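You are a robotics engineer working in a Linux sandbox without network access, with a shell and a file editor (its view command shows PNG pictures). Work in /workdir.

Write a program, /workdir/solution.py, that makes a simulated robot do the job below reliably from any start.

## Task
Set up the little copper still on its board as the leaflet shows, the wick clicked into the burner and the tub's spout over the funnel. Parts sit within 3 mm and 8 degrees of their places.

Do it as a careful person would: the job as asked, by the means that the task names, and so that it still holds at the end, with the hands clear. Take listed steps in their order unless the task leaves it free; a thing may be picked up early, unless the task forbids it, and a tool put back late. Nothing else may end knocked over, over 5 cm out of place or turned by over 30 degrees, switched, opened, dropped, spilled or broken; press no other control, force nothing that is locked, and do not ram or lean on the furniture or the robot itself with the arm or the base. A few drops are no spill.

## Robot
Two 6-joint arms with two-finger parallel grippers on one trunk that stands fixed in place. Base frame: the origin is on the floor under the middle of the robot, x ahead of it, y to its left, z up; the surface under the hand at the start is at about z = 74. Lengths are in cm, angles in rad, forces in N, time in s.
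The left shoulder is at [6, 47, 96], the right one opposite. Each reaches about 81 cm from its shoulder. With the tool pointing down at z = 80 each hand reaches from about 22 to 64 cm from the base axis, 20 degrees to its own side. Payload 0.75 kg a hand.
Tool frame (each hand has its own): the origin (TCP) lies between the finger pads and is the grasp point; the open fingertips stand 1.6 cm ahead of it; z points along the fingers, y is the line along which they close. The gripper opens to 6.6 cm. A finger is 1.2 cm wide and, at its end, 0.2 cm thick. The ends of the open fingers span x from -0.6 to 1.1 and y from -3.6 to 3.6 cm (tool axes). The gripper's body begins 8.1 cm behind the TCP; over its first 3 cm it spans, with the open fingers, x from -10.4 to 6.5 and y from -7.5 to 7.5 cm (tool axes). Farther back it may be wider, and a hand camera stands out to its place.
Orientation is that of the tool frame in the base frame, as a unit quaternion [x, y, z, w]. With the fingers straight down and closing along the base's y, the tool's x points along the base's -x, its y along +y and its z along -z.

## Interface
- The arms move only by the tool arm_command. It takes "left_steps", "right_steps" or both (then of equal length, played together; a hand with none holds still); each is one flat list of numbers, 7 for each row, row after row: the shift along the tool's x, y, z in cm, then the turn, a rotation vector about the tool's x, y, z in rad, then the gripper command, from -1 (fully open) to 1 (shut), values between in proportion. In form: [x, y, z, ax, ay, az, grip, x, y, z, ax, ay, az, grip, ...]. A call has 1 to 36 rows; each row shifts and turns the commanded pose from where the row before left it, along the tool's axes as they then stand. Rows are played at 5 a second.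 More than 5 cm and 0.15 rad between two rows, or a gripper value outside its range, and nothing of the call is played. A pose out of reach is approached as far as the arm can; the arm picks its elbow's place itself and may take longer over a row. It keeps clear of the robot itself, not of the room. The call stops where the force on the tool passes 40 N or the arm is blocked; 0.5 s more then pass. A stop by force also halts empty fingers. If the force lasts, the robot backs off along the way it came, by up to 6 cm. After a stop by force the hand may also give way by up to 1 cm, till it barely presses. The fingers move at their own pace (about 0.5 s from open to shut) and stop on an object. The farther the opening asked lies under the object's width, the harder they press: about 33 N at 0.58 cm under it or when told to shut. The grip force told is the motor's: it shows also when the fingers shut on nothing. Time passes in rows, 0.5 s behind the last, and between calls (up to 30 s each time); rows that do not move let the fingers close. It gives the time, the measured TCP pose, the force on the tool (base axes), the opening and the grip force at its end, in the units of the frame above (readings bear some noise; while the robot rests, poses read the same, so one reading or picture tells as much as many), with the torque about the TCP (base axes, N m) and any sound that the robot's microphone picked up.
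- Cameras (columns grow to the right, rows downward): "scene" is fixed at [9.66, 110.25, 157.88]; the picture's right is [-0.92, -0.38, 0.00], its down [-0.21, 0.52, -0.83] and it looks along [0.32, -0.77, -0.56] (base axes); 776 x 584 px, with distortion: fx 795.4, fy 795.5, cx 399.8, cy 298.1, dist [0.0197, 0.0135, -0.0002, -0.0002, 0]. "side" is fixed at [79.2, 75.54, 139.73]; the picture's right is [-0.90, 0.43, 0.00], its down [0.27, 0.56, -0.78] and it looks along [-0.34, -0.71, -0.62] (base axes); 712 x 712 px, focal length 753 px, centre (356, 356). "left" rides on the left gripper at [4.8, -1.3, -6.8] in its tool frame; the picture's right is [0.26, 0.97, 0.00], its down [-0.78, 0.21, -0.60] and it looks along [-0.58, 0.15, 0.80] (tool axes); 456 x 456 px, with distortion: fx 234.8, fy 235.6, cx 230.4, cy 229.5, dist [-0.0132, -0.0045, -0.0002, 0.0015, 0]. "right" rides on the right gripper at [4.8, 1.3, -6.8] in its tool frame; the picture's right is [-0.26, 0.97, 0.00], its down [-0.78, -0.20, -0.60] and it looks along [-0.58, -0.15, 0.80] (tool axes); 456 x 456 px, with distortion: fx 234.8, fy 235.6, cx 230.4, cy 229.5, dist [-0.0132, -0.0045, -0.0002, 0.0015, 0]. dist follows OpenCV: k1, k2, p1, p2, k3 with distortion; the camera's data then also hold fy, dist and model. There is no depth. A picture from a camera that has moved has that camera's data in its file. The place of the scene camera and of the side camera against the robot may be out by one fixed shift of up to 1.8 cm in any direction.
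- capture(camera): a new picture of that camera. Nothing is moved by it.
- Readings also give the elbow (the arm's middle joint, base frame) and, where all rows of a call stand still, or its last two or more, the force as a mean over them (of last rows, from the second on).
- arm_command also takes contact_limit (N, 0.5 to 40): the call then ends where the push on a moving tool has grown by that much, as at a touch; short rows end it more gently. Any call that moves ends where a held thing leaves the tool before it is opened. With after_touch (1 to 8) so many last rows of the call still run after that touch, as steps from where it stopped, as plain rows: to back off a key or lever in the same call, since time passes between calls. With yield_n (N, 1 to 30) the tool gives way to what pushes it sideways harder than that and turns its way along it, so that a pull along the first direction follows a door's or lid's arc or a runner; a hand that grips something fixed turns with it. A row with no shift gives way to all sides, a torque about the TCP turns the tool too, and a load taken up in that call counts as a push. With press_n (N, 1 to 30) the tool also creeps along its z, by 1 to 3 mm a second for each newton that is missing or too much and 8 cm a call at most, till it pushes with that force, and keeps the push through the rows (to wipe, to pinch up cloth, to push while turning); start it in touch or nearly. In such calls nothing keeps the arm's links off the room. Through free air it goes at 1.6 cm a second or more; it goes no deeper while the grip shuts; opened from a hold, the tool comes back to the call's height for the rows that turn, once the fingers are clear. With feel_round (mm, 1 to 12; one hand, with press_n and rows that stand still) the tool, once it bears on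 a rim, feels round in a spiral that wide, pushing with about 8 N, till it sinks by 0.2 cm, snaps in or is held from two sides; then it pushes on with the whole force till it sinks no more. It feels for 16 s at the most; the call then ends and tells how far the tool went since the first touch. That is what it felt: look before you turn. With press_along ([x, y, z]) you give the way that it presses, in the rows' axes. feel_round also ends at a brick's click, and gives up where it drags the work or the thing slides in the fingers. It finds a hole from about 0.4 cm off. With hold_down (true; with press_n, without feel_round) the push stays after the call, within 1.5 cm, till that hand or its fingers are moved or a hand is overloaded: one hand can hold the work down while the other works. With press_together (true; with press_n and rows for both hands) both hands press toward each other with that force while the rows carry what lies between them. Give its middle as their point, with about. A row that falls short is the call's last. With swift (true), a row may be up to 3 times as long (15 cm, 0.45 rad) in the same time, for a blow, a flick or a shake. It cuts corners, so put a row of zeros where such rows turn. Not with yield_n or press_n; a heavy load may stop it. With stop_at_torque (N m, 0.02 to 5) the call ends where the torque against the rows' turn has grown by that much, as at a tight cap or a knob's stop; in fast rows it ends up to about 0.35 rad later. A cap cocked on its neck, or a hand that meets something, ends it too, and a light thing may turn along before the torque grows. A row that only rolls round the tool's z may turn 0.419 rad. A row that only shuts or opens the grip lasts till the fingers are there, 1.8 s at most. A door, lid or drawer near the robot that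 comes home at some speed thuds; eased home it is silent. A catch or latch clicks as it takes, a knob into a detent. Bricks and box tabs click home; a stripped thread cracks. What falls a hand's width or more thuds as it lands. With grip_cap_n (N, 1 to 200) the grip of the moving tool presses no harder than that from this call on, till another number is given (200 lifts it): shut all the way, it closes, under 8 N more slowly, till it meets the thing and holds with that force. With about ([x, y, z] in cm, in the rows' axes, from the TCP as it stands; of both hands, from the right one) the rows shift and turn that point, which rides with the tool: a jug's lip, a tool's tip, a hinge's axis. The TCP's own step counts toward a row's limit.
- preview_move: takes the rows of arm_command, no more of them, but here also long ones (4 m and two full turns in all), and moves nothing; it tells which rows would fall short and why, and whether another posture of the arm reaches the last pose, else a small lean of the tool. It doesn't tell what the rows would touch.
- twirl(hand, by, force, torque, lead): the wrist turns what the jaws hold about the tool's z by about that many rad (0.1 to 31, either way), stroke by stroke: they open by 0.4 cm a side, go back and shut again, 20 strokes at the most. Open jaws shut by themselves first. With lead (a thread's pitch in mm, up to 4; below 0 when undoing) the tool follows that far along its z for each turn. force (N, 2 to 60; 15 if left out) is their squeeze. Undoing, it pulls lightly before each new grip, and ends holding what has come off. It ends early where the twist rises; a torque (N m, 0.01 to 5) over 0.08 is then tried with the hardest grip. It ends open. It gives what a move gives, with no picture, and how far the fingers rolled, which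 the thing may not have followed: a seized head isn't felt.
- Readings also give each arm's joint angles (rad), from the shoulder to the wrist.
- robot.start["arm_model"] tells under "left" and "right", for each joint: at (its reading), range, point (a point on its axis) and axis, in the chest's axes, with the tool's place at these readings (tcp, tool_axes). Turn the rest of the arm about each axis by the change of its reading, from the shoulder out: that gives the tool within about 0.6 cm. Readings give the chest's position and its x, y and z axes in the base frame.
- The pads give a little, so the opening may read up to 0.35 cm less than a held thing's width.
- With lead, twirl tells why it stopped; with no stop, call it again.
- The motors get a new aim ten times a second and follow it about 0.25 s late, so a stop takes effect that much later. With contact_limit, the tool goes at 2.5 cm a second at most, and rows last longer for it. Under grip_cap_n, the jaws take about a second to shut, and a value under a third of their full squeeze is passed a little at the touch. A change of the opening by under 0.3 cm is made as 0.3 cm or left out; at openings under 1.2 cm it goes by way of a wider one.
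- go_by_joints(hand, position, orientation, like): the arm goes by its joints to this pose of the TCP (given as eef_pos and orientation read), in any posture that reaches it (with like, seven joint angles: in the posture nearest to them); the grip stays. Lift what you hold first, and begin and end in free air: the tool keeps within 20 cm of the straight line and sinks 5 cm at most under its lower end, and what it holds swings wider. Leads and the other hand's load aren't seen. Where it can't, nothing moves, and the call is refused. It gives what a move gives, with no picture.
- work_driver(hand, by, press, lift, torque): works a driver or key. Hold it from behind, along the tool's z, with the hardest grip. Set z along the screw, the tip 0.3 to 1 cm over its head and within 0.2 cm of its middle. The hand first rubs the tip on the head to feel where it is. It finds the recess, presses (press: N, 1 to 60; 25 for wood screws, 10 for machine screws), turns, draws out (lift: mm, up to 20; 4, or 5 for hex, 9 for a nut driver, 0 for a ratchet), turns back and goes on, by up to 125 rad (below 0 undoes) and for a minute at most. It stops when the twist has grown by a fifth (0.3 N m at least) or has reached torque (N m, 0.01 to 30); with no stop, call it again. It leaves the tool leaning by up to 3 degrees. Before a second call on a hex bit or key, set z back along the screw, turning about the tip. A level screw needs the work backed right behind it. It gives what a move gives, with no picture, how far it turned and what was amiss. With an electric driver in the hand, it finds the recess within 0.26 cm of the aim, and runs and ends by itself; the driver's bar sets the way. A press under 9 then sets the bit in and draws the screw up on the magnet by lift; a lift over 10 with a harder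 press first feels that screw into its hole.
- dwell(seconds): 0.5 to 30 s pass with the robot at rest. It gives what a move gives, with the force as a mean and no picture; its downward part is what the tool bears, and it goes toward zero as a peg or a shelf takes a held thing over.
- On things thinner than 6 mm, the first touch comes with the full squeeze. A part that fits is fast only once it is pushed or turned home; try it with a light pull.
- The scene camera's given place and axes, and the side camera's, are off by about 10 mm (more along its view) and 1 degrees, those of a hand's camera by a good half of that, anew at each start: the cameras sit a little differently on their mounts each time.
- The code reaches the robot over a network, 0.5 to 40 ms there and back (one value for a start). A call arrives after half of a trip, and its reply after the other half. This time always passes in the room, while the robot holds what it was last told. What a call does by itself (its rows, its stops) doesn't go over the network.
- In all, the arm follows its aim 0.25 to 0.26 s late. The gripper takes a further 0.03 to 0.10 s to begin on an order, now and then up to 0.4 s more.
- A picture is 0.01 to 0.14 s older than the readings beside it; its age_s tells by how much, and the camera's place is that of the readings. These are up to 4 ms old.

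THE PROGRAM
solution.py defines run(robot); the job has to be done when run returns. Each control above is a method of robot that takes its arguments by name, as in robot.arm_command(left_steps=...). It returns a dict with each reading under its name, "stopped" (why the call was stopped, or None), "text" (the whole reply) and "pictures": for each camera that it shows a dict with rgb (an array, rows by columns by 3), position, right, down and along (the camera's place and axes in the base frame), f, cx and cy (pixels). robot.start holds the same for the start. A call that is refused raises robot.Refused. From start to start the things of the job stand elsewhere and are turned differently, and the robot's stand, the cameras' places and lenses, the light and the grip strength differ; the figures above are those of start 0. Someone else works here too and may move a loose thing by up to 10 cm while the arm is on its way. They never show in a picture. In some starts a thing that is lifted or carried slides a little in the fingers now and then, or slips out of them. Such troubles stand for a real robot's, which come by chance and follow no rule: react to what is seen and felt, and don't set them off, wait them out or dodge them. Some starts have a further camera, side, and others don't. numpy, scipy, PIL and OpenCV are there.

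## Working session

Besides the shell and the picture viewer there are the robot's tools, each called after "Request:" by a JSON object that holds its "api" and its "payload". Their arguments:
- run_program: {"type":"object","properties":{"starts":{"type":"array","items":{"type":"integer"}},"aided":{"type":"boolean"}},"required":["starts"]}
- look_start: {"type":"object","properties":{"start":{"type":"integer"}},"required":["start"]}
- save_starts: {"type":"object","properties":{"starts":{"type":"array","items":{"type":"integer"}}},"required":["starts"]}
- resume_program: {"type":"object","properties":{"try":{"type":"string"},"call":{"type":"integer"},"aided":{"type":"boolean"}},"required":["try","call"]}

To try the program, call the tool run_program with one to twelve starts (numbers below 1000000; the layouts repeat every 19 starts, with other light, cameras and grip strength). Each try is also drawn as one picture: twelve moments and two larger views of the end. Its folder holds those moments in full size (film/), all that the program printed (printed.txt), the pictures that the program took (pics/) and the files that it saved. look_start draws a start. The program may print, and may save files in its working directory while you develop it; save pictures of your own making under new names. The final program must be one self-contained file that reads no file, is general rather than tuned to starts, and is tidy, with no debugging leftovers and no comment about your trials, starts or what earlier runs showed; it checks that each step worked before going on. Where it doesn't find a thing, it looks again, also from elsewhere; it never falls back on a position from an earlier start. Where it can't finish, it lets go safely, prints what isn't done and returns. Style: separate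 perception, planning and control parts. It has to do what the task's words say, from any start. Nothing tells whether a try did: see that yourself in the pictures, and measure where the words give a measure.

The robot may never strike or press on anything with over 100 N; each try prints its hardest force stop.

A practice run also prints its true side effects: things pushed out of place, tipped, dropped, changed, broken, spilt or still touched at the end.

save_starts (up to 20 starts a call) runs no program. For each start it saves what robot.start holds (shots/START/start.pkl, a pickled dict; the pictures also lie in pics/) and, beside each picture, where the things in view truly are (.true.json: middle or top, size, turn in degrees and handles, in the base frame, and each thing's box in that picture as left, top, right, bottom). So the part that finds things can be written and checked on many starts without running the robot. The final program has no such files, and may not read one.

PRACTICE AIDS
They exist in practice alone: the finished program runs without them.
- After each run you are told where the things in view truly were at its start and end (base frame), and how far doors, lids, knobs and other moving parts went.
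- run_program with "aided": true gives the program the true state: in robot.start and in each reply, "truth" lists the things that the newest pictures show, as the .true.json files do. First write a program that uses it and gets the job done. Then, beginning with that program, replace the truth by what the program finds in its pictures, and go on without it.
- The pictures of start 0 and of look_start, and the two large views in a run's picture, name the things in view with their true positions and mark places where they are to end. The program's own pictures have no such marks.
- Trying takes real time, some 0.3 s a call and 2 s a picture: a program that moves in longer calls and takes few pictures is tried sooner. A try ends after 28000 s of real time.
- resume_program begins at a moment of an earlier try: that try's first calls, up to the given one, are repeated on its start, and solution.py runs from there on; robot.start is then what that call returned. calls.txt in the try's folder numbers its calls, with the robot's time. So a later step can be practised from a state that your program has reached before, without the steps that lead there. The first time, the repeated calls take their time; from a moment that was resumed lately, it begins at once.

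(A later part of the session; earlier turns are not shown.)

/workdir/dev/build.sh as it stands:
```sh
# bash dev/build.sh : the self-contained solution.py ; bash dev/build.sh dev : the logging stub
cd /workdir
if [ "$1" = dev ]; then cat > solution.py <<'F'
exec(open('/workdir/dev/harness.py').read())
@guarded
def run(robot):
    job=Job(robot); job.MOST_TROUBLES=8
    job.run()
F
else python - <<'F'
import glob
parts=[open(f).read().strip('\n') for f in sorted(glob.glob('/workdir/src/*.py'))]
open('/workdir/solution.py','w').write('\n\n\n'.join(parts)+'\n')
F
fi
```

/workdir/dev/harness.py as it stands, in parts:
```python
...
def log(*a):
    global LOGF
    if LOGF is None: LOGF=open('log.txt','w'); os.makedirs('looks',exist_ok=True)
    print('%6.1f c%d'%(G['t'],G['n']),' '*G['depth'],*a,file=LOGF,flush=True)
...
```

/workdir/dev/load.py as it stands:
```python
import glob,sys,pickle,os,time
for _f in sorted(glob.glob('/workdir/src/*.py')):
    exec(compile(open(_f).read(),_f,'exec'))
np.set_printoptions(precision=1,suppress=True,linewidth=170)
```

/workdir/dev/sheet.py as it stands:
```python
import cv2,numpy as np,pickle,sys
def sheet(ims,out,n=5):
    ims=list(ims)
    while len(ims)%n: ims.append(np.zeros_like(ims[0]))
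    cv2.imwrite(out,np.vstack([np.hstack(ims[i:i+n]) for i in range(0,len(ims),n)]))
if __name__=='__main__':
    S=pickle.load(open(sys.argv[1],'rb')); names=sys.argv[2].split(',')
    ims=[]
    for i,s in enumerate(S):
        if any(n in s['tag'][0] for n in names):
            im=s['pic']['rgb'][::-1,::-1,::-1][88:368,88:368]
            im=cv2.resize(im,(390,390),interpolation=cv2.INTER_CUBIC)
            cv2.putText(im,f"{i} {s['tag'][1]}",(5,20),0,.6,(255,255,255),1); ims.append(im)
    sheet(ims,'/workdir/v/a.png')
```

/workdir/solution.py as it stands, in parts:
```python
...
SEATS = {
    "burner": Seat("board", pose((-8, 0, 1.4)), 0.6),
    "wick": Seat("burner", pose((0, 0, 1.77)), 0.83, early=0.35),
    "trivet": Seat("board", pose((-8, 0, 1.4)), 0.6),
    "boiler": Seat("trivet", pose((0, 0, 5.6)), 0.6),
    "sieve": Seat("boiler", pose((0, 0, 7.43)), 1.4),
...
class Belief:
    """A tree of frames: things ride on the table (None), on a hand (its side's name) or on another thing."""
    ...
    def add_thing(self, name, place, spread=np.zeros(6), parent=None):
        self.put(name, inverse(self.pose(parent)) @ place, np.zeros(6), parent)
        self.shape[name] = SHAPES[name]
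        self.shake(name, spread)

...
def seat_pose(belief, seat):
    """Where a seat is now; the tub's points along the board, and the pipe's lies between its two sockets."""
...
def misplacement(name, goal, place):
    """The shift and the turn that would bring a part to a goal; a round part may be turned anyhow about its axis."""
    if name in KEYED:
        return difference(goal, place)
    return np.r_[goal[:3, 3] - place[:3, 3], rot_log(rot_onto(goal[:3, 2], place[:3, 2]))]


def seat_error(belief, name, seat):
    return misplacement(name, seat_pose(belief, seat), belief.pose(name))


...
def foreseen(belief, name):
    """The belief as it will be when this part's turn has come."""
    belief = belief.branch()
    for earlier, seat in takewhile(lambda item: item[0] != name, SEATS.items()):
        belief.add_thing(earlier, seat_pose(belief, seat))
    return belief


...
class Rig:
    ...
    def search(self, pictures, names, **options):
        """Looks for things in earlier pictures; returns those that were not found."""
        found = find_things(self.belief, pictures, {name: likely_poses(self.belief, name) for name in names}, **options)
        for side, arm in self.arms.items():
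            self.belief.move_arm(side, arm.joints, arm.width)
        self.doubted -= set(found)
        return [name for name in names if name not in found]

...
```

```bash
cd /workdir && tail -150 runs/063_start442/calls.txt | awk '{printf "%s:%s:%s ", $1,$2,substr($4,1,1)}'; echo; ls runs/063_start442/pics | tail -5; cat > dev/stub_truth.py <<'F'
def run(robot):
    seen = {}
    for camera in ("scene", "left", "right"):
        for t in robot.capture(camera=camera).get("truth", []):
            seen[t["name"]] = t
    for name, t in seen.items():
        print(name.split()[-1], t["centre"], t["yaw"], t["tilt"], end=" | ")
F
```

```text
662:735.8:c 663:737.4:a 664:740.2:a 665:741.8:a 666:741.8:c 667:741.8:c 668:742.2:c 669:742.3:c 670:743.5:a 671:743.5:c 672:743.5:c 673:744.9:a 674:746.0:a 675:746.0:c 676:746.0:c 677:747.3:a 678:748.4:a 679:748.4:c 680:748.4:c 681:750.3:a 682:750.3:c 683:750.3:c 684:752.3:a 685:752.3:c 686:752.3:c 687:754.5:a 688:754.5:c 689:754.5:c 690:756.5:a 691:756.5:c 692:756.6:c 693:758.8:a 694:758.8:c 695:758.8:c 696:760.1:a 697:760.1:c 698:760.1:c 699:763.4:a 700:763.4:c 701:763.5:c 702:765.2:a 703:769.2:a 704:769.2:c 705:770.7:a 706:770.7:c 707:772.0:a 708:772.0:c 709:773.3:a 710:774.4:a 711:774.4:c 712:775.8:a 713:775.8:c 714:776.7:a 715:776.7:c 716:777.9:a 717:780.6:a 718:780.6:c 719:782.8:a 720:786.2:a 721:788.3:a 722:792.1:a 723:792.1:c 724:792.1:c 725:792.8:c 726:792.8:c 727:794.1:a 728:794.1:c 729:794.1:c 730:795.6:a 731:796.7:a 732:797.8:a 733:797.8:c 734:797.8:c 735:799.2:a 736:799.2:c 737:799.2:c 738:801.1:a 739:801.1:c 740:801.1:c 741:802.9:a 742:802.9:c 743:803.0:c 744:804.4:a 745:804.4:c 746:804.4:c 747:807.0:a 748:807.0:c 749:807.0:c 750:808.2:a 751:813.1:a 752:813.1:c 753:814.6:a 754:814.6:c 755:816.0:a 756:816.0:c 757:817.2:a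 758:817.2:c 759:818.9:a 760:818.9:c 761:820.2:a 762:822.5:a 763:822.5:c 764:824.2:a 765:827.2:a 766:828.5:a 767:828.5:c 768:828.5:c 769:829.0:c 770:829.1:c 771:830.2:a 772:830.2:c 773:830.2:c 774:831.6:a 775:832.7:a 776:833.8:a 777:833.8:c 778:833.8:c 779:835.2:a 780:836.3:a 781:837.4:a 782:838.5:a 783:839.6:a 784:840.7:a 785:840.7:c 786:840.7:c 787:842.0:a 788:843.1:a 789:844.2:a 790:844.2:c 791:844.2:c 792:845.9:a 793:845.9:c 794:845.9:c 795:847.7:a 796:847.7:c 797:847.7:c 798:849.1:a 799:849.1:c 800:849.1:c 801:851.1:a 802:851.1:c 803:851.1:c 804:852.4:a 805:855.8:a 806:857.1:a 807:857.1:c 808:861.1:a 809:864.0:a 810:864.0:c 811:867.2:a 
850_left.png
854_left.json
854_left.png
857_right.json
857_right.png
```

```bash
cd /workdir && cp dev/stub_truth.py solution.py && wc -l runs/063_start443/calls.txt && cat solution.py
```

```text
1036 runs/063_start443/calls.txt
def run(robot):
    seen = {}
    for camera in ("scene", "left", "right"):
        for t in robot.capture(camera=camera).get("truth", []):
            seen[t["name"]] = t
    for name, t in seen.items():
        print(name.split()[-1], t["centre"], t["yaw"], t["tilt"], end=" | ")
```

Request:
{"api": "resume_program", "payload": {"try": "063_start442", "call": 702, "aided": true}}

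```text
start 442: the program ran to its end; ended at 765 s after 3 calls; force stops 0; side effects: none; picture: runs/064_start442/film.png
truly, at the start (base frame, cm): still board middle [50.0, 0.4, 75.5], turned -92.0 degrees; spirit burner middle [50.6, 41.7, 75.3], turned 118.0 degrees; iron trivet middle [33.4, 30.5, 77.1], turned -19.0 degrees; copper boiler middle [51.3, 25.8, 78.4], turned -135.0 degrees; mash sieve middle [65.9, 48.6, 75.6], turned 16.0 degrees; copper helmet middle [63.5, 39.8, 77.3], turned -112.0 degrees; oak pillar middle [41.8, -33.1, 78.3], turned -20.0 degrees; cooling tub middle [54.4, -25.3, 77.9], turned 32.0 degrees; copper coil middle [62.0, -10.5, 78.2], turned -174.0 degrees; swan neck pipe middle [31.6, -6.2, 79.5], turned -91.0 degrees; dial thermometer middle [36.0, 12.7, 75.7], turned 27.0 degrees; blue flask middle [30.2, -24.9, 76.8], turned 6.0 degrees; small funnel middle [43.0, -19.6, 75.5], turned -129.0 degrees; wick plug middle [37.2, -7.7, 75.0], turned 38.0 degrees; pipe holder middle [31.6, -3.1, 76.5], turned -91.0 degrees
truly, at the end (base frame, cm): still board middle [50.0, 0.4, 75.5], turned -92.0 degrees; spirit burner middle [50.1, 8.4, 76.7], turned -28.0 degrees; iron trivet middle [50.2, 8.3, 78.5], turned -52.0 degrees; copper boiler middle [50.2, 8.2, 85.4], turned -151.0 degrees; mash sieve middle [50.2, 8.2, 89.9], turned -31.0 degrees; copper helmet middle [50.0, 8.3, 92.3], turned -149.0 degrees; oak pillar middle [49.8, -3.6, 79.6], turned 21.0 degrees; cooling tub middle [49.8, -5.7, 87.1], turned -92.0 degrees; copper coil middle [49.9, -3.7, 88.5], turned -164.0 degrees; swan neck pipe middle [31.6, -6.2, 79.5], turned -91.0 degrees; dial thermometer middle [36.0, 12.7, 75.7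], turned 27.0 degrees; blue flask middle [49.5, -11.1, 78.2], turned -26.0 degrees; small funnel middle [49.6, -11.0, 81.4], turned -88.0 degrees; wick plug middle [50.1, 8.4, 78.4], turned 123.0 degrees; pipe holder middle [31.6, -3.1, 76.5], turned -91.0 degrees; leaflet middle [77.5, 9.0, 87.3], turned -89.0 degrees
board [50.0, 0.4, 75.5] -92.0 0 | burner [50.1, 8.4, 76.7] -28.0 0 | trivet [50.2, 8.3, 78.5] -52.0 0 | boiler [50.2, 8.2, 85.4] -151.0 0 | sieve [50.2, 8.2, 89.9] -31.0 0 | helmet [50.0, 8.3, 92.3] -149.0 0 | pillar [49.8, -3.6, 79.6] 21.0 0 | tub [49.8, -5.7, 87.1] -92.0 0 | coil [49.9, -3.7, 88.5] -164.0 0 | pipe [31.6, -6.2, 79.5] -91.0 0 | thermometer [36.0, 12.7, 75.7] 27.0 0 | flask [49.5, -11.1, 78.2] -26.0 0 | funnel [49.6, -11.0, 81.4] -88.0 0 | plug [50.1, 8.4, 78.4] 123.0 0 | holder [31.6, -3.1, 76.5] -91.0 0 | leaflet [77.5, 9.0, 87.3] -89.0 0 |
```

```bash
cd /workdir && bash dev/build.sh && md5sum solution.py && cat > dev/stat_true.py <<'F'
exec(open('/workdir/dev/util.py').read())
import re,glob,collections
np.set_printoptions(precision=3,suppress=True,linewidth=200)
D=collections.defaultdict(list); P=collections.defaultdict(list)
for run in sys.argv[1:]:
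    T=pickle.load(open(f'/workdir/runs/{run}/truth.pkl','rb')); B=Belief()
    if any(n not in T for n in SEATS): continue
    for n,p in T.items(): B.add_thing(n,p)
    if max(np.linalg.norm(seat_error(B,n,s)[:2]) for n,s in SEATS.items())>.5: continue
    S={}
    for l in open(f'/workdir/runs/{run}/log.txt'):
        m=re.search(r'settle (\w+) \[(.*?)\]',l)
        if m: S[m[1]]=np.array(m[2].split(),float)[:2]
    for n,s in SEATS.items():
        if n in S: D[n].append(np.r_[S[n],seat_error(B,n,s)[:2],misplacement(n,seat_pose(foreseen(B,n),s),T[n])[:2]])
r=lambda a:np.sqrt((a**2).sum(1).mean())
for k,v in D.items():
    v=np.array(v); print('%-12s n%3d believed %.3f true %.3f diff %.3f plan %.3f'%(k,len(v),r(v[:,:2]),r(v[:,2:4]),r(v[:,2:4]-v[:,:2]),r(v[:,4:6])),'mean true',v[:,2:4].mean(0),'diff',(v[:,2:4]-v[:,:2]).mean(0),'plan',v[:,4:6].mean(0),'slope %.2f'%((v[:,:2]*v[:,2:4]).sum()/(v[:,:2]**2).sum()))
F
python dev/stat_true.py $(tr ' ' '\n' < /tmp/aided.txt | grep -E '^0(4[2-9]|5)')
```

```text
1fd83125f98b626e0d8d6a61d67ae15a  solution.py
burner       n 43 believed 0.082 true 0.130 diff 0.153 plan 0.130 mean true [ 0.086 -0.035] diff [ 0.067 -0.051] plan [ 0.086 -0.035] slope 0.01
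wick         n 43 believed 0.060 true 0.000 diff 0.060 plan 0.130 mean true [0. 0.] diff [ 0.016 -0.018] plan [ 0.086 -0.035] slope 0.00
trivet       n 43 believed 0.079 true 0.094 diff 0.071 plan 0.094 mean true [0.01  0.034] diff [0.028 0.004] plan [0.01  0.034] slope 0.82
boiler       n 43 believed 0.095 true 0.093 diff 0.104 plan 0.122 mean true [-0.012  0.   ] diff [-0.003 -0.052] plan [-0.002  0.034] slope 0.38
sieve        n 43 believed 0.090 true 0.103 diff 0.065 plan 0.169 mean true [0.019 0.014] diff [ 0.023 -0.017] plan [0.017 0.048] slope 0.90
helmet       n 43 believed 0.063 true 0.091 diff 0.095 plan 0.134 mean true [0.021 0.012] diff [ 0.015 -0.019] plan [0.019 0.046] slope 0.42
flask        n 43 believed 0.078 true 0.094 diff 0.085 plan 0.094 mean true [0.023 0.001] diff [-0.013 -0.007] plan [0.023 0.001] slope 0.64
funnel       n 43 believed 0.093 true 0.090 diff 0.077 plan 0.120 mean true [-0.    -0.007] diff [-0.019  0.005] plan [ 0.023 -0.006] slope 0.63
pillar       n 43 believed 0.052 true 0.078 diff 0.074 plan 0.078 mean true [-0.012 -0.018] diff [-0.017 -0.004] plan [-0.012 -0.018] slope 0.61
tub          n 44 believed 0.077 true 0.099 diff 0.086 plan 0.102 mean true [-0.001  0.006] diff [-0.023  0.01 ] plan [-0.011 -0.014] slope 0.69
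coil         n 44 believed 0.122 true 0.127 diff 0.121 plan 0.126 mean true [ 0.031 -0.001] diff [0.051 0.043] plan [ 0.02  -0.015] slope 0.54
pipe         n 46 believed 0.063 true 0.079 diff 0.061 plan 0.117 mean true [ 0.021 -0.025] diff [-0.005 -0.01 ] plan [ 0.037 -0.012] slope 0.83
thermometer  n 46 believed 0.061 true 0.087 diff 0.082 plan 0.134 mean true [0.02  0.009] diff [0.025 0.027] plan [ 0.052 -0.001] slope 0.61
```

```bash
cd /workdir && md5sum solution.py dev/final_060.py && cat runs/063_start443/printed.txt | cut -c1-200 && awk '{printf "%s:%s:%s ", $1,$2,substr($4,1,1)}' runs/063_start443/calls.txt | cut -c1-3600
```

```text
1fd83125f98b626e0d8d6a61d67ae15a  solution.py
1fd83125f98b626e0d8d6a61d67ae15a  dev/final_060.py
A step did not work: the right arm stopped: out of reach
A step did not work: the pipe is not where it was believed to be
The still is set up.
1:0.8:g 2:1.6:g 3:3.6:a 4:6.1:a 5:6.1:c 6:8.4:a 7:8.4:c 8:10.3:a 9:10.3:c 10:14.2:a 11:14.2:c 12:18.0:a 13:18.1:c 14:21.0:a 15:23.5:a 16:23.6:c 17:25.8:a 18:25.9:c 19:28.4:a 20:28.4:c 21:30.5:a 22:30.5:c 23:33.2:a 24:33.3:c 25:65.8:a 26:69.4:a 27:69.5:c 28:73.7:a 29:73.7:c 30:85.2:a 31:85.3:c 32:86.3:a 33:86.4:c 34:87.5:a 35:87.5:c 36:88.6:a 37:89.8:a 38:90.9:a 39:92.1:a 40:92.1:c 41:93.3:a 42:93.3:c 43:94.8:a 44:97.0:a 45:97.0:c 46:98.5:a 47:106.7:a 48:111.3:a 49:111.3:c 50:111.4:c 51:112.1:c 52:112.2:c 53:114.1:a 54:114.1:c 55:114.2:c 56:115.5:a 57:116.7:a 58:116.7:c 59:116.8:c 60:118.6:a 61:118.6:c 62:118.7:c 63:120.3:a 64:120.3:c 65:120.4:c 66:122.2:a 67:123.4:a 68:124.5:a 69:124.6:c 70:124.6:c 71:126.4:a 72:127.5:a 73:127.6:c 74:127.6:c 75:129.4:a 76:129.4:c 77:129.5:c 78:130.7:a 79:130.7:c 80:130.8:c 81:132.6:a 82:132.7:c 83:132.7:c 84:135.9:a 85:135.9:c 86:136.0:c 87:137.7:a 88:147.6:a 89:147.6:c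 90:149.0:a 91:149.0:c 92:150.1:a 93:150.1:c 94:151.2:a 95:151.2:c 96:152.5:a 97:152.5:c 98:153.8:a 99:153.9:c 100:155.1:a 101:157.4:a 102:157.5:c 103:159.0:a 104:163.6:a 105:163.7:c 106:165.5:a 107:165.5:c 108:166.6:a 109:166.7:c 110:167.9:a 111:169.1:a 112:170.2:a 113:171.4:a 114:172.5:a 115:172.6:c 116:173.8:a 117:173.9:c 118:175.1:a 119:175.2:c 120:177.2:a 121:177.3:c 122:179.9:a 123:180.0:c 124:181.7:a 125:187.7:a 126:187.8:c 127:189.2:a 128:189.2:c 129:190.3:a 130:190.3:c 131:191.5:a 132:192.6:a 133:192.7:c 134:194.0:a 135:194.1:c 136:195.3:a 137:195.3:c 138:196.2:a 139:196.2:c 140:197.2:a 141:199.6:a 142:199.6:c 143:201.5:a 144:206.7:a 145:210.2:a 146:210.2:c 147:210.3:c 148:210.8:c 149:210.9:c 150:212.6:a 151:212.6:c 152:212.6:c 153:214.2:a 154:215.3:a 155:216.5:a 156:216.5:c 157:216.6:c 158:218.2:a 159:219.4:a 160:220.5:a 161:221.7:a 162:221.7:c 163:221.8:c 164:223.4:a 165:224.5:a 166:225.7:a 167:225.7:c 168:225.8:c 169:227.4:a 170:227.4:c 171:227.5:c 172:229.0:a 173:230.3:a 174:231.5:a 175:232.6:a 176:233.8:a 177:233.8:c 178:233.9:c 179:235.5:a 180:235.5:c 181:235.6:c 182:237.5:a 183:237.5:c 184:237.6:c 185:240.8:a 186:240.8:c 187:240.9:c 188:242.7:a 189:243.6:a 190:250.9:a 191:253.1:a 192:253.1:c 193:254.2:a 194:254.3:c 195:255.3:a 196:255.4:c 197:256.5:a 198:256.5:c 199:257.8:a 200:257.8:c 201:258.9:a 202:259.6:a 203:260.4:a 204:261.1:a 205:261.9:a 206:262.6:a 207:263.6:a 208:264.5:a 209:267.1:a 210:268.4:a 211:273.5:a 212:273.6:c 213:274.9:a 214:274.9:c 215:276.1:a 216:276.1:c 217:277.3:a 218:278.4:a 219:279.6:a 220:280.7:a 221:280.8:c 222:282.1:a 223:283.2:a 224:284.4:a 225:285.6:a 226:286.7:a 227:286.7:c 228:288.1:a 229:288.1:c 230:289.2:a 231:291.5:a 232:291.6:c 233:293.2:a 234:297.4:a 235:303.1:a 236:309.4:a 237:309.5:c 238:309.5:c 239:310.1:c 240:310.1:c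 241:312.0:a 242:312.0:c 243:312.1:c 244:313.6:a 245:314.8:a 246:314.8:c 247:314.9:c 248:316.7:a 249:317.8:a 250:319.0:a 251:320.1:a 252:321.3:a 253:321.3:c 254:321.4:c 255:323.2:a 256:323.2:c 257:323.3:c 258:325.1:a 259:326.2:a 260:326.2:c 261:326.3:c 262:328.3:a 263:328.3:c 264:328.4:c 265:330.3:a 266:330.3:c 267:330.4:c 268:333.6:a 269:333.6:c 270:333.7:c 271:335.3:a 272:339.3:a 273:339.3:c 274:340.8:a 275:340.9:c 276:342.1:a 277:342.1:c 278:343.3:a 279:343.3:c 280:344.8:a 281:344.9:c 282:346.5:a 283:349.2:a 284:349.3:c 285:350.9:a 286:354.0:a 287:355.3:a 288:355.3:c 289:355.4:c 290:356.1:c 291:356.1:c 292:357.4:a 293:357.4:c 294:357.5:c 295:358.8:a 296:359.9:a 297:359.9:c 298:360.0:c 299:361.5:a 300:362.6:a 301:362.7:c 302:362.7:c 303:364.0:a 304:365.2:a 305:366.3:a 306:367.5:a 307:367.5:c 308:367.6:c 309:369.3:a 310:369.3:c 311:369.4:c 312:371.2:a 313:371.3:c 314:3
```

View /workdir/runs/063_start443/film.png

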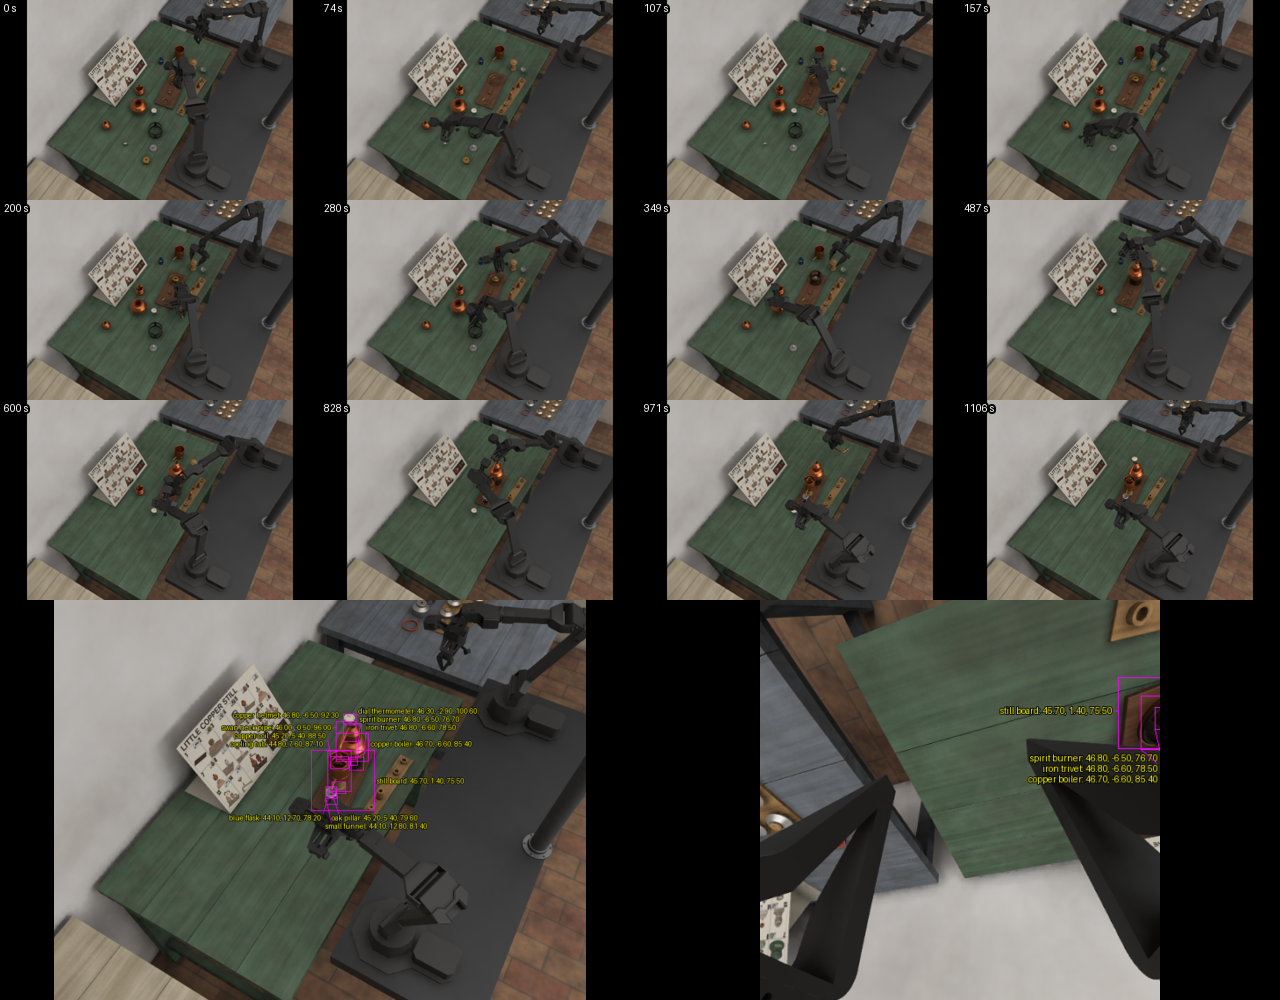

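```bash
cd /workdir && cp dev/stub_truth.py solution.py && head -3 solution.py
```

```text
def run(robot):
    seen = {}
    for camera in ("scene", "left", "right"):
```

Request:
{"api": "resume_program", "payload": {"try": "063_start443", "call": 272, "aided": true}}

```text
start 443: the program ran to its end; ended at 339 s after 3 calls; force stops 0; side effects: none; picture: runs/065_start443/film.png
truly, at the start (base frame, cm): still board middle [45.7, 1.4, 75.5], turned 98.0 degrees; spirit burner middle [33.9, 54.4, 75.3], turned -135.0 degrees; iron trivet middle [38.9, 35.3, 77.1], turned -105.0 degrees; copper boiler middle [57.3, 25.7, 78.4], turned 178.0 degrees; mash sieve middle [34.7, 45.1, 75.6], turned -176.0 degrees; copper helmet middle [68.3, 47.3, 77.3], turned 58.0 degrees; oak pillar middle [41.1, -22.9, 78.3], turned 7.0 degrees; cooling tub middle [56.3, -27.3, 77.9], turned 75.0 degrees; copper coil middle [64.0, 13.7, 78.2], turned -107.0 degrees; swan neck pipe middle [30.8, -3.9, 79.5], turned -92.0 degrees; dial thermometer middle [46.9, 23.4, 75.7], turned -14.0 degrees; blue flask middle [64.5, -16.5, 76.8], turned -85.0 degrees; small funnel middle [33.5, -24.4, 75.5], turned -111.0 degrees; wick plug middle [50.9, 51.3, 75.0], turned 38.0 degrees; pipe holder middle [30.9, -0.8, 76.5], turned -92.0 degrees
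truly, at the end (base frame, cm): still board middle [45.7, 1.4, 75.5], turned 98.0 degrees; spirit burner middle [46.8, -6.5, 76.7], turned 43.0 degrees; iron trivet middle [46.8, -6.6, 78.5], turned 129.0 degrees; copper boiler middle [57.3, 25.7, 78.4], turned 178.0 degrees; mash sieve middle [34.7, 45.1, 75.6], turned -176.0 degrees; copper helmet middle [68.3, 47.3, 77.3], turned 58.0 degrees; oak pillar middle [41.1, -22.9, 78.3], turned 7.0 degrees; cooling tub middle [56.3, -27.3, 77.9], turned 75.0 degrees; copper coil middle [64.0, 13.7, 78.2], turned -107.0 degrees; swan neck pipe middle [30.8, -3.9, 79.5], turned -92.0 degrees; dial thermometer middle [46.9, 23.4, 75.7], turned -14.0 degrees; blue flask middle [64.5, -16.5, 76.8], turned -85.0 degrees; small funnel middle [33.5, -24.4, 75.5], turned -111.0 degrees; wick plug middle [46.8, -6.5, 78.4], turned 107.0 degrees; pipe holder middle [30.9, -0.8, 76.5], turned -92.0 degrees; leaflet middle [81.7, 11.3, 87.3], turned -90.0 degrees
board [45.7, 1.4, 75.5] 98.0 0 | burner [46.8, -6.5, 76.7] 43.0 0 | trivet [46.8, -6.6, 78.5] 129.0 0 | boiler [57.3, 25.7, 78.4] 178.0 0 | sieve [34.7, 45.1, 75.6] -176.0 0 | helmet [68.3, 47.3, 77.3] 58.0 0 | pillar [41.1, -22.9, 78.3] 7.0 0 | tub [56.3, -27.3, 77.9] 75.0 0 | coil [64.0, 13.7, 78.2] -107.0 0 | pipe [30.8, -3.9, 79.5] -92.0 0 | thermometer [46.9, 23.4, 75.7] -14.0 0 | flask [64.5, -16.5, 76.8] -85.0 0 | funnel [33.5, -24.4, 75.5] -111.0 0 | plug [46.8, -6.5, 78.4] 107.0 0 | holder [30.9, -0.8, 76.5] -92.0 0 | leaflet [81.7, 11.3, 87.3] -90.0 0 |
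```

```bash
cd /workdir && bash dev/build.sh && md5sum solution.py dev/final_060.py
```

```text
1fd83125f98b626e0d8d6a61d67ae15a  solution.py
1fd83125f98b626e0d8d6a61d67ae15a  dev/final_060.py
```

Request:
{"api": "run_program", "payload": {"starts": [449,450,451,452,453,454,455,456,457,458]}}

```text
start 449: the program ran to its end; ended at 1261 s after 1090 calls; force stops 0; side effects: none; picture: runs/066_start449/film.png
truly, at the start (base frame, cm): still board middle [49.3, 6.5, 75.5], turned 102.0 degrees; spirit burner middle [46.0, 51.5, 75.3], turned -4.0 degrees; iron trivet middle [34.6, 37.8, 77.1], turned 138.0 degrees; copper boiler middle [49.4, 33.4, 78.4], turned -101.0 degrees; mash sieve middle [60.3, 52.7, 75.6], turned 167.0 degrees; copper helmet middle [72.5, 41.8, 77.3], turned 8.0 degrees; oak pillar middle [49.7, -36.4, 78.3], turned 177.0 degrees; cooling tub middle [69.0, -23.0, 77.9], turned 146.0 degrees; copper coil middle [33.4, -17.5, 78.2], turned -20.0 degrees; swan neck pipe middle [29.9, 7.7, 79.5], turned -89.0 degrees; dial thermometer middle [29.7, 19.7, 77.0], turned -89.0 degrees; blue flask middle [47.7, -19.0, 76.8], turned 119.0 degrees; small funnel middle [38.7, -28.2, 75.5], turned -173.0 degrees; wick plug middle [26.3, 1.2, 75.0], turned -61.0 degrees; pipe holder middle [29.9, 10.7, 76.5], turned -89.0 degrees; leaflet middle [70.5, 10.2, 87.3], turned -91.0 degrees
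truly, at the end (base frame, cm): still board middle [49.3, 6.5, 75.5], turned 102.0 degrees; spirit burner middle [50.8, -1.3, 76.7], turned -172.0 degrees; iron trivet middle [50.9, -1.3, 78.5], turned 22.0 degrees; copper boiler middle [50.8, -1.2, 85.4], turned 158.0 degrees; mash sieve middle [50.8, -1.2, 89.9], turned 57.0 degrees; copper helmet middle [50.8, -1.3, 92.3], turned -22.0 degrees; oak pillar middle [48.4, 10.5, 79.6], turned -75.0 degrees; cooling tub middle [47.9, 12.6, 87.1], turned 103.0 degrees; copper coil middle [48.4, 10.5, 88.5], turned -38.0 degrees; swan neck pipe middle [49.6, 4.6, 96.0], turned 102.0 degrees; dial thermometer middle [50.1, 2.3, 100.6], turned -8.0 degrees; blue flask middle [46.8, 17.7, 78.2], turned 124.0 degrees; small funnel middle [46.8, 17.8, 81.4], turned -145.0 degrees; wick plug middle [50.8, -1.3, 78.4], turned 96.0 degrees; pipe holder middle [29.6, 10.9, 76.5], turned -89.0 degrees
A step did not work: no hand can bring the wick to its place
A step did not work: no hand can bring the wick to its place
A step did not work: no hand can bring the wick to its place
A step did not work: no hand can bring the wick to its place
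A step did not work: no hand can bring the wick to its place
A step did not work: the sieve is not where it was believed to be
The still is set up.

start 450: the program ran to its end; ended at 941 s after 934 calls; force stops 0; side effects: none; picture: runs/066_start450/film.png
truly, at the start (base frame, cm): still board middle [49.7, 5.9, 75.5], turned -93.0 degrees; spirit burner middle [35.0, 39.4, 75.3], turned -124.0 degrees; iron trivet middle [45.0, 31.8, 77.1], turned -13.0 degrees; copper boiler middle [58.0, 29.3, 78.4], turned -5.0 degrees; mash sieve middle [60.0, 38.9, 75.6], turned -95.0 degrees; copper helmet middle [68.3, 45.2, 77.3], turned 96.0 degrees; oak pillar middle [62.1, -33.0, 78.3], turned 90.0 degrees; cooling tub middle [58.3, -18.9, 77.9], turned -5.0 degrees; copper coil middle [36.1, -33.9, 78.2], turned -142.0 degrees; swan neck pipe middle [33.5, 7.0, 79.5], turned -91.0 degrees; dial thermometer middle [66.8, 12.3, 75.7], turned 166.0 degrees; blue flask middle [39.5, -21.7, 76.8], turned -1.0 degrees; small funnel middle [47.0, -36.0, 75.5], turned -65.0 degrees; wick plug middle [35.7, 31.6, 75.0], turned -95.0 degrees; pipe holder middle [33.6, 10.0, 76.5], turned -91.0 degrees
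truly, at the end (base frame, cm): still board middle [49.7, 5.9, 75.5], turned -93.0 degrees; spirit burner middle [50.0, 13.9, 76.7], turned 73.0 degrees; iron trivet middle [50.2, 13.9, 78.5], turned -44.0 degrees; copper boiler middle [50.2, 13.9, 85.4], turned -24.0 degrees; mash sieve middle [50.1, 13.9, 89.9], turned -136.0 degrees; copper helmet middle [50.3, 13.9, 92.3], turned 53.0 degrees; oak pillar middle [49.5, 2.0, 79.6], turned 140.0 degrees; cooling tub middle [49.3, -0.2, 87.1], turned -95.0 degrees; copper coil middle [49.4, 1.9, 88.5], turned -32.0 degrees; swan neck pipe middle [49.8, 7.9, 96.0], turned -94.0 degrees; dial thermometer middle [49.9, 10.2, 100.6], turned -51.0 degrees; blue flask middle [49.1, -5.5, 78.2], turned 85.0 degrees; small funnel middle [49.0, -5.5, 81.4], turned 46.0 degrees; wick plug middle [50.0, 13.9, 78.4], turned 119.0 degrees; pipe holder middle [33.4, 10.2, 76.5], turned -91.0 degrees
The still is set up.

start 451: the program ran to its end; ended at 781 s after 780 calls; force stops 0; side effects: none; picture: runs/066_start451/film.png
truly, at the start (base frame, cm): still board middle [48.0, 10.0, 75.5], turned -90.0 degrees; spirit burner middle [40.8, 46.3, 75.3], turned 31.0 degrees; iron trivet middle [35.2, 33.1, 77.1], turned 153.0 degrees; copper boiler middle [54.6, 40.2, 78.4], turned -173.0 degrees; mash sieve middle [30.9, 44.9, 75.6], turned -76.0 degrees; copper helmet middle [52.9, 57.5, 77.3], turned -133.0 degrees; oak pillar middle [49.4, -13.1, 78.3], turned 63.0 degrees; cooling tub middle [64.0, -18.5, 77.9], turned -120.0 degrees; copper coil middle [33.6, -21.0, 78.2], turned -153.0 degrees; swan neck pipe middle [30.4, 2.7, 79.5], turned -88.0 degrees; dial thermometer middle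 [34.6, 21.3, 75.7], turned 31.0 degrees; blue flask middle [63.3, -32.3, 76.8], turned 77.0 degrees; small funnel middle [37.6, 9.7, 75.5], turned 96.0 degrees; wick plug middle [58.2, 18.7, 75.0], turned 1.0 degrees; pipe holder middle [30.3, 5.7, 76.5], turned -88.0 degrees; leaflet middle [73.3, 16.5, 87.3], turned -87.0 degrees
truly, at the end (base frame, cm): still board middle [48.0, 10.0, 75.5], turned -90.0 degrees; spirit burner middle [47.9, 18.1, 76.7], turned -120.0 degrees; iron trivet middle [48.0, 17.9, 78.5], turned 150.0 degrees; copper boiler middle [48.0, 18.0, 85.4], turned 156.0 degrees; mash sieve middle [47.9, 18.0, 89.9], turned 167.0 degrees; copper helmet middle [48.0, 17.9, 92.3], turned 173.0 degrees; oak pillar middle [48.0, 6.0, 79.6], turned 105.0 degrees; cooling tub middle [48.1, 3.8, 87.1], turned -86.0 degrees; copper coil middle [47.9, 6.0, 88.5], turned -48.0 degrees; swan neck pipe middle [47.9, 12.0, 96.0], turned -92.0 degrees; dial thermometer middle [48.0, 14.4, 100.6], turned -14.0 degrees; blue flask middle [47.9, -1.5, 78.2], turned 155.0 degrees; small funnel middle [47.9, -1.4, 81.4], turned 48.0 degrees; wick plug middle [47.9, 18.1, 78.4], turned 97.0 degrees; pipe holder middle [30.2, 5.7, 76.5], turned -89.0 degrees
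Not sure: the tub does not seem to be in its place any more
The still is set up.

start 452: the program ran to its end; ended at 859 s after 830 calls; force stops 0; side effects: none; picture: runs/066_start452/film.png
truly, at the start (base frame, cm): still board middle [46.3, 16.2, 75.5], turned -91.0 degrees; spirit burner middle [38.7, 56.8, 75.3], turned -73.0 degrees; iron trivet middle [44.6, 44.6, 77.1], turned -91.0 degrees; copper boiler middle [57.1, 46.6, 78.4], turned 86.0 degrees; mash sieve middle [34.9, 36.2, 75.6], turned -48.0 degrees; copper helmet middle [54.8, 57.6, 77.3], turned -19.0 degrees; oak pillar middle [47.1, -36.5, 78.3], turned -80.0 degrees; cooling tub middle [52.6, -11.2, 77.9], turned 90.0 degrees; copper coil middle [49.4, -23.4, 78.2], turned -129.0 degrees; swan neck pipe middle [29.0, 10.0, 79.5], turned -97.0 degrees; dial thermometer middle [30.8, 48.9, 75.7], turned -18.0 degrees; blue flask middle [40.1, -19.1, 76.8], turned 132.0 degrees; small funnel middle [62.3, 5.3, 75.5], turned 145.0 degrees; wick plug middle [58.7, 25.2, 75.0], turned -117.0 degrees; pipe holder middle [29.4, 13.1, 76.5], turned -97.0 degrees
truly, at the end (base frame, cm): still board middle [46.3, 16.2, 75.5], turned -91.0 degrees; spirit burner middle [46.3, 24.2, 76.7], turned 153.0 degrees; iron trivet middle [46.4, 24.2, 78.5], turned -98.0 degrees; copper boiler middle [46.3, 24.2, 85.4], turned 54.0 degrees; mash sieve middle [46.4, 24.1, 89.9], turned -112.0 degrees; copper helmet middle [46.4, 24.1, 92.3], turned -62.0 degrees; oak pillar middle [46.2, 12.2, 79.6], turned 64.0 degrees; cooling tub middle [46.2, 10.0, 87.1], turned -89.0 degrees; copper coil middle [46.2, 12.1, 88.5], turned -19.0 degrees; swan neck pipe middle [46.3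, 18.2, 96.0], turned -91.0 degrees; dial thermometer middle [46.2, 20.6, 100.6], turned -141.0 degrees; blue flask middle [46.0, 4.7, 78.2], turned -116.0 degrees; small funnel middle [46.0, 4.7, 81.4], turned 94.0 degrees; wick plug middle [46.3, 24.2, 78.4], turned 71.0 degrees; pipe holder middle [29.3, 13.1, 76.5], turned -96.0 degrees
The still is set up.

start 453: the program ran to its end; ended at 1233 s after 1153 calls; force stops 2, the hardest at 44 N; side effects: none; picture: runs/066_start453/film.png
truly, at the start (base frame, cm): still board middle [56.6, 9.8, 75.5], turned 116.0 degrees; spirit burner middle [49.4, 48.5, 75.3], turned -119.0 degrees; iron trivet middle [35.4, 35.7, 77.1], turned -172.0 degrees; copper boiler middle [56.8, 35.4, 78.4], turned 86.0 degrees; mash sieve middle [41.2, 54.3, 75.6], turned 139.0 degrees; copper helmet middle [58.6, 55.5, 77.3], turned -107.0 degrees; oak pillar middle [54.5, -35.0, 78.3], turned -109.0 degrees; cooling tub middle [63.8, -17.0, 77.9], turned 111.0 degrees; copper coil middle [43.1, -30.6, 78.2], turned -119.0 degrees; swan neck pipe middle [37.8, 3.4, 79.5], turned -83.0 degrees; dial thermometer middle [38.6, 14.1, 76.5], turned 94.0 degrees; blue flask middle [45.1, -20.5, 76.8], turned -9.0 degrees; small funnel middle [47.8, -12.6, 75.5], turned 135.0 degrees; wick plug middle [68.3, 31.7, 75.0], turned 155.0 degrees; pipe holder middle [37.4, 6.4, 76.5], turned -83.0 degrees
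truly, at the end (base frame, cm): still board middle [56.6, 9.8, 75.5], turned 116.0 degrees; spirit burner middle [60.0, 2.7, 76.7], turned 148.0 degrees; iron trivet middle [60.0, 2.7, 78.5], turned 36.0 degrees; copper boiler middle [60.0, 2.6, 85.4], turned -59.0 degrees; mash sieve middle [59.9, 2.6, 89.9], turned -8.0 degrees; copper helmet middle [60.0, 2.6, 92.3], turned 135.0 degrees; oak pillar middle [54.9, 13.4, 79.6], turned 2.0 degrees; cooling tub middle [54.0, 15.2, 87.1], turned 116.0 degrees; copper coil middle [54.8, 13.4, 88.5], turned -134.0 degrees; swan neck pipe middle [57.4, 8.0, 96.0], turned 115.0 degrees; dial thermometer middle [58.4, 5.8, 100.6], turned -20.0 degrees; blue flask middle [51.6, 20.2, 78.2], turned -9.0 degrees; small funnel middle [51.5, 20.2, 81.4], turned 159.0 degrees; wick plug middle [60.0, 2.7, 78.4], turned -147.0 degrees; pipe holder middle [37.0, 6.6, 76.5], turned -83.0 degrees
A step did not work: the left arm stopped: out of reach
A step did not work: the left arm stopped: stopped in row 7 (left hand): the force on the tool passed its limit at 42 N (the readings are from after the stop); the commanded pose is now the measured one
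A step did not work: the left arm stopped: stopped in row 6 (left hand): the held thing left the tool; the commanded pose is now the measured one
The still is set up.

start 454: the program ran to its end; ended at 893 s after 881 calls; force stops 0; side effects: none; picture: runs/066_start454/film.png
truly, at the start (base frame, cm): still board middle [48.5, 9.4, 75.5], turned -91.0 degrees; spirit burner middle [29.1, 46.4, 75.3], turned -27.0 degrees; iron trivet middle [35.7, 34.2, 77.1], turned -169.0 degrees; copper boiler middle [53.6, 35.5, 78.4], turned 0.0 degrees; mash sieve middle [61.6, 23.7, 75.6], turned -14.0 degrees; copper helmet middle [52.7, 55.1, 77.3], turned -131.0 degrees; oak pillar middle [59.0, -12.2, 78.3], turned 93.0 degrees; cooling tub middle [59.7, -31.8, 77.9], turned 124.0 degrees; copper coil middle [45.4, -26.3, 78.2], turned -151.0 degrees; swan neck pipe middle [30.9, 6.3, 79.5], turned -92.0 degrees; dial thermometer middle [36.2, 23.2, 75.7], turned -13.0 degrees; blue flask middle [28.5, -18.6, 76.8], turned -121.0 degrees; small funnel middle [34.0, -38.9, 75.5], turned -162.0 degrees; wick plug middle [62.3, 9.8, 75.0], turned 62.0 degrees; pipe holder middle [31.0, 9.4, 76.5], turned -92.0 degrees
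truly, at the end (base frame, cm): still board middle [48.5, 9.5, 75.5], turned -91.0 degrees; spirit burner middle [48.6, 17.6, 76.7], turned 156.0 degrees; iron trivet middle [48.7, 17.4, 78.5], turned 179.0 degrees; copper boiler middle [48.6, 17.4, 85.4], turned -25.0 degrees; mash sieve middle [48.7, 17.4, 89.9], turned -2.0 degrees; copper helmet middle [48.7, 17.4, 92.3], turned 162.0 degrees; oak pillar middle [48.4, 5.4, 79.6], turned 129.0 degrees; cooling tub middle [48.4, 3.4, 87.1], turned -90.0 degrees; copper coil middle [48.5, 5.5, 88.5], turned 149.0 degrees; swan neck pipe middle [48.6, 11.5, 96.0], turned -91.0 degrees; dial thermometer middle [48.7, 13.9, 100.6], turned -91.0 degrees; blue flask middle [48.3, -2.0, 78.2], turned -164.0 degrees; small funnel middle [48.3, -2.1, 81.4], turned 162.0 degrees; wick plug middle [48.6, 17.6, 78.4], turned 62.0 degrees; pipe holder middle [30.8, 9.3, 76.5], turned -92.0 degrees
The still is set up.

start 455: the program ran to its end; ended at 1349 s after 1175 calls; force stops 0; side effects: none; picture: runs/066_start455/film.png
truly, at the start (base frame, cm): still board middle [50.8, 10.3, 75.5], turned -89.0 degrees; spirit burner middle [32.1, 52.5, 75.3], turned -60.0 degrees; iron trivet middle [30.0, 33.7, 77.1], turned 91.0 degrees; copper boiler middle [54.8, 38.9, 78.4], turned -55.0 degrees; mash sieve middle [41.1, 59.2, 75.6], turned -168.0 degrees; copper helmet middle [66.6, 53.0, 77.3], turned -25.0 degrees; oak pillar middle [39.1, -26.9, 78.3], turned -54.0 degrees; cooling tub middle [59.5, -17.1, 77.9], turned 71.0 degrees; copper coil middle [49.3, -42.8, 78.2], turned 58.0 degrees; swan neck pipe middle [30.8, 4.4, 79.5], turned -86.0 degrees; dial thermometer middle [37.7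, 14.1, 75.7], turned -86.0 degrees; blue flask middle [38.5, 0.2, 76.8], turned -118.0 degrees; small funnel middle [42.8, -11.7, 75.5], turned -85.0 degrees; wick plug middle [31.3, 43.9, 75.0], turned 13.0 degrees; pipe holder middle [30.6, 7.5, 76.5], turned -86.0 degrees; leaflet middle [76.6, 18.8, 87.3], turned -82.0 degrees
truly, at the end (base frame, cm): still board middle [50.8, 10.3, 75.5], turned -89.0 degrees; spirit burner middle [50.5, 18.2, 76.7], turned 112.0 degrees; iron trivet middle [50.6, 18.2, 78.5], turned 110.0 degrees; copper boiler middle [50.6, 18.3, 85.4], turned -84.0 degrees; mash sieve middle [50.5, 18.4, 89.9], turned 99.0 degrees; copper helmet middle [50.6, 18.3, 92.3], turned -65.0 degrees; oak pillar middle [50.9, 6.2, 79.6], turned 86.0 degrees; cooling tub middle [51.0, 4.2, 87.1], turned -90.0 degrees; copper coil middle [50.9, 6.2, 88.5], turned -152.0 degrees; swan neck pipe middle [50.7, 12.2, 96.0], turned -89.0 degrees; dial thermometer middle [50.6, 14.5, 100.6], turned 159.0 degrees; blue flask middle [51.0, -1.2, 78.2], turned -124.0 degrees; small funnel middle [51.1, -1.2, 81.4], turned -13.0 degrees; wick plug middle [50.5, 18.2, 78.4], turned 31.0 degrees; pipe holder middle [30.5, 7.7, 76.5], turned -88.0 degrees
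A step did not work: the wick is not where it was believed to be
A step did not work: the wick is not where it was believed to be
A step did not work: the wick is not where it was believed to be
A step did not work: the wick is not where it was believed to be
A step did not work: the wick is not where it was believed to be
A step did not work: the wick is not where it was believed to be
A step did not work: the thermometer is not where it was believed to be
A step did not work: the thermometer is not where it was believed to be
The still is set up.

start 456: the program ran to its end; ended at 980 s after 967 calls; force stops 0; side effects: none; picture: runs/066_start456/film.png
truly, at the start (base frame, cm): still board middle [53.0, 5.0, 75.5], turned -90.0 degrees; spirit burner middle [42.5, 47.9, 75.3], turned 29.0 degrees; iron trivet middle [45.8, 27.8, 77.1], turned -105.0 degrees; copper boiler middle [61.6, 29.0, 78.4], turned -88.0 degrees; mash sieve middle [66.6, 11.0, 75.6], turned -98.0 degrees; copper helmet middle [51.6, 43.9, 77.3], turned -105.0 degrees; oak pillar middle [64.6, -38.1, 78.3], turned 83.0 degrees; cooling tub middle [61.6, -27.6, 77.9], turned -1.0 degrees; copper coil middle [65.1, -7.6, 78.2], turned 12.0 degrees; swan neck pipe middle [35.2, -1.8, 79.5], turned -88.0 degrees; dial thermometer middle [39.6, 15.7, 75.7], turned 118.0 degrees; blue flask middle [62.5, -17.8, 76.8], turned 169.0 degrees; small funnel middle [44.1, -20.7, 75.5], turned 142.0 degrees; wick plug middle [34.2, 31.1, 75.0], turned 54.0 degrees; pipe holder middle [35.1, 1.2, 76.5], turned -88.0 degrees
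truly, at the end (base frame, cm): still board middle [53.0, 5.0, 75.5], turned -90.0 degrees; spirit burner middle [52.9, 13.1, 76.7], turned -101.0 degrees; iron trivet middle [53.0, 12.9, 78.5], turned -118.0 degrees; copper boiler middle [52.9, 13.0, 85.4], turned -113.0 degrees; mash sieve middle [52.9, 13.0, 89.9], turned -59.0 degrees; copper helmet middle [52.8, 13.0, 92.3], turned -176.0 degrees; oak pillar middle [53.0, 0.9, 79.6], turned 154.0 degrees; cooling tub middle [53.0, -1.2, 87.1], turned -87.0 degrees; copper coil middle [52.9, 1.0, 88.5], turned 24.0 degrees; swan neck pipe middle [52.8, 7.0, 96.0], turned -89.0 degrees; dial thermometer middle [52.8, 9.4, 100.6], turned 47.0 degrees; blue flask middle [53.0, -6.6, 78.2], turned -111.0 degrees; small funnel middle [52.9, -6.7, 81.4], turned 147.0 degrees; wick plug middle [52.9, 13.1, 78.4], turned 90.0 degrees
A step did not work: the right arm stopped: stopped in row 12 (right hand): the held thing left the tool; the commanded pose is now the measured one
The still is set up.

start 457: the program ran to its end; ended at 871 s after 836 calls; force stops 0; side effects: none; picture: runs/066_start457/film.png
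truly, at the start (base frame, cm): still board middle [46.5, 0.9, 75.5], turned -80.0 degrees; spirit burner middle [40.2, 40.0, 75.3], turned 130.0 degrees; iron trivet middle [38.3, 24.7, 77.1], turned -107.0 degrees; copper boiler middle [52.1, 25.5, 78.4], turned -90.0 degrees; mash sieve middle [62.1, 31.5, 75.6], turned -24.0 degrees; copper helmet middle [51.0, 38.5, 77.3], turned 92.0 degrees; oak pillar middle [42.4, -24.8, 78.3], turned 155.0 degrees; cooling tub middle [54.7, -25.8, 77.9], turned 17.0 degrees; copper coil middle [51.8, -40.8, 78.2], turned 129.0 degrees; swan neck pipe middle [31.1, -9.2, 79.5], turned -89.0 degrees; dial thermometer middle [60.7, -0.7, 75.7], turned 30.0 degrees; blue flask middle [33.5, -38.5, 76.8], turned -57.0 degrees; small funnel middle [40.8, -34.2, 75.5], turned 69.0 degrees; wick plug middle [40.0, 32.9, 75.0], turned 158.0 degrees; pipe holder middle [31.1, -6.1, 76.5], turned -89.0 degrees
truly, at the end (base frame, cm): still board middle [46.5, 1.0, 75.5], turned -80.0 degrees; spirit burner middle [45.1, 9.0, 76.7], turned 34.0 degrees; iron trivet middle [45.2, 8.8, 78.5], turned -125.0 degrees; copper boiler middle [45.1, 8.9, 85.4], turned -113.0 degrees; mash sieve middle [45.1, 8.9, 89.9], turned -56.0 degrees; copper helmet middle [45.1, 8.9, 92.3], turned 21.0 degrees; oak pillar middle [47.3, -3.0, 79.6], turned 166.0 degrees; cooling tub middle [47.7, -5.0, 87.1], turned -81.0 degrees; copper coil middle [47.3, -3.0, 88.5], turned -155.0 degrees; swan neck pipe middle [46.2, 2.9, 96.0], turned -79.0 degrees; dial thermometer middle [45.8, 5.2, 100.6], turned -45.0 degrees; blue flask middle [48.4, -10.4, 78.2], turned 66.0 degrees; small funnel middle [48.5, -10.3, 81.4], turned 62.0 degrees; wick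 plug middle [45.1, 9.0, 78.4], turned 166.0 degrees; pipe holder middle [30.9, -6.0, 76.5], turned -88.0 degrees
A step did not work: the right arm stopped: stopped in row 5 (right hand): the held thing left the tool; the commanded pose is now the measured one
The still is set up.

start 458: the program ran to its end; ended at 860 s after 823 calls; force stops 0; side effects: none; picture: runs/066_start458/film.png
truly, at the start (base frame, cm): still board middle [47.5, 4.9, 75.5], turned -89.0 degrees; spirit burner middle [53.6, 25.4, 75.3], turned -166.0 degrees; iron trivet middle [41.8, 28.8, 77.1], turned -163.0 degrees; copper boiler middle [63.1, 39.5, 78.4], turned 45.0 degrees; mash sieve middle [39.0, 54.2, 75.6], turned -135.0 degrees; copper helmet middle [44.2, 41.7, 77.3], turned 51.0 degrees; oak pillar middle [58.7, -27.5, 78.3], turned -18.0 degrees; cooling tub middle [56.3, -17.1, 77.9], turned -168.0 degrees; copper coil middle [39.1, -40.0, 78.2], turned 157.0 degrees; swan neck pipe middle [30.8, -4.1, 79.5], turned -90.0 degrees; dial thermometer middle [59.4, 0.7, 75.7], turned 30.0 degrees; blue flask middle [34.0, -27.4, 76.8], turned -66.0 degrees; small funnel middle [37.8, -17.7, 75.5], turned -22.0 degrees; wick plug middle [57.8, 17.7, 75.0], turned 45.0 degrees; pipe holder middle [30.8, -1.1, 76.5], turned -90.0 degrees
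truly, at the end (base frame, cm): still board middle [47.5, 4.9, 75.5], turned -89.0 degrees; spirit burner middle [47.4, 12.9, 76.7], turned 109.0 degrees; iron trivet middle [47.3, 12.8, 78.5], turned 91.0 degrees; copper boiler middle [47.4, 12.9, 85.4], turned 7.0 degrees; mash sieve middle [47.4, 12.8, 89.9], turned 114.0 degrees; copper helmet middle [47.4, 12.8, 92.3], turned -17.0 degrees; oak pillar middle [47.5, 1.0, 79.6], turned 42.0 degrees; cooling tub middle [47.5, -1.1, 87.1], turned -90.0 degrees; copper coil middle [47.4, 1.0, 88.5], turned -79.0 degrees; swan neck pipe middle [47.4, 6.9, 96.0], turned -89.0 degrees; dial thermometer middle [47.3, 9.3, 100.6], turned -21.0 degrees; blue flask middle [47.6, -6.5, 78.2], turned -117.0 degrees; small funnel middle [47.5, -6.4, 81.4], turned -39.0 degrees; wick plug middle [47.4, 12.9, 78.4], turned 86.0 degrees
A step did not work: the wick has slipped
The still is set up.
```

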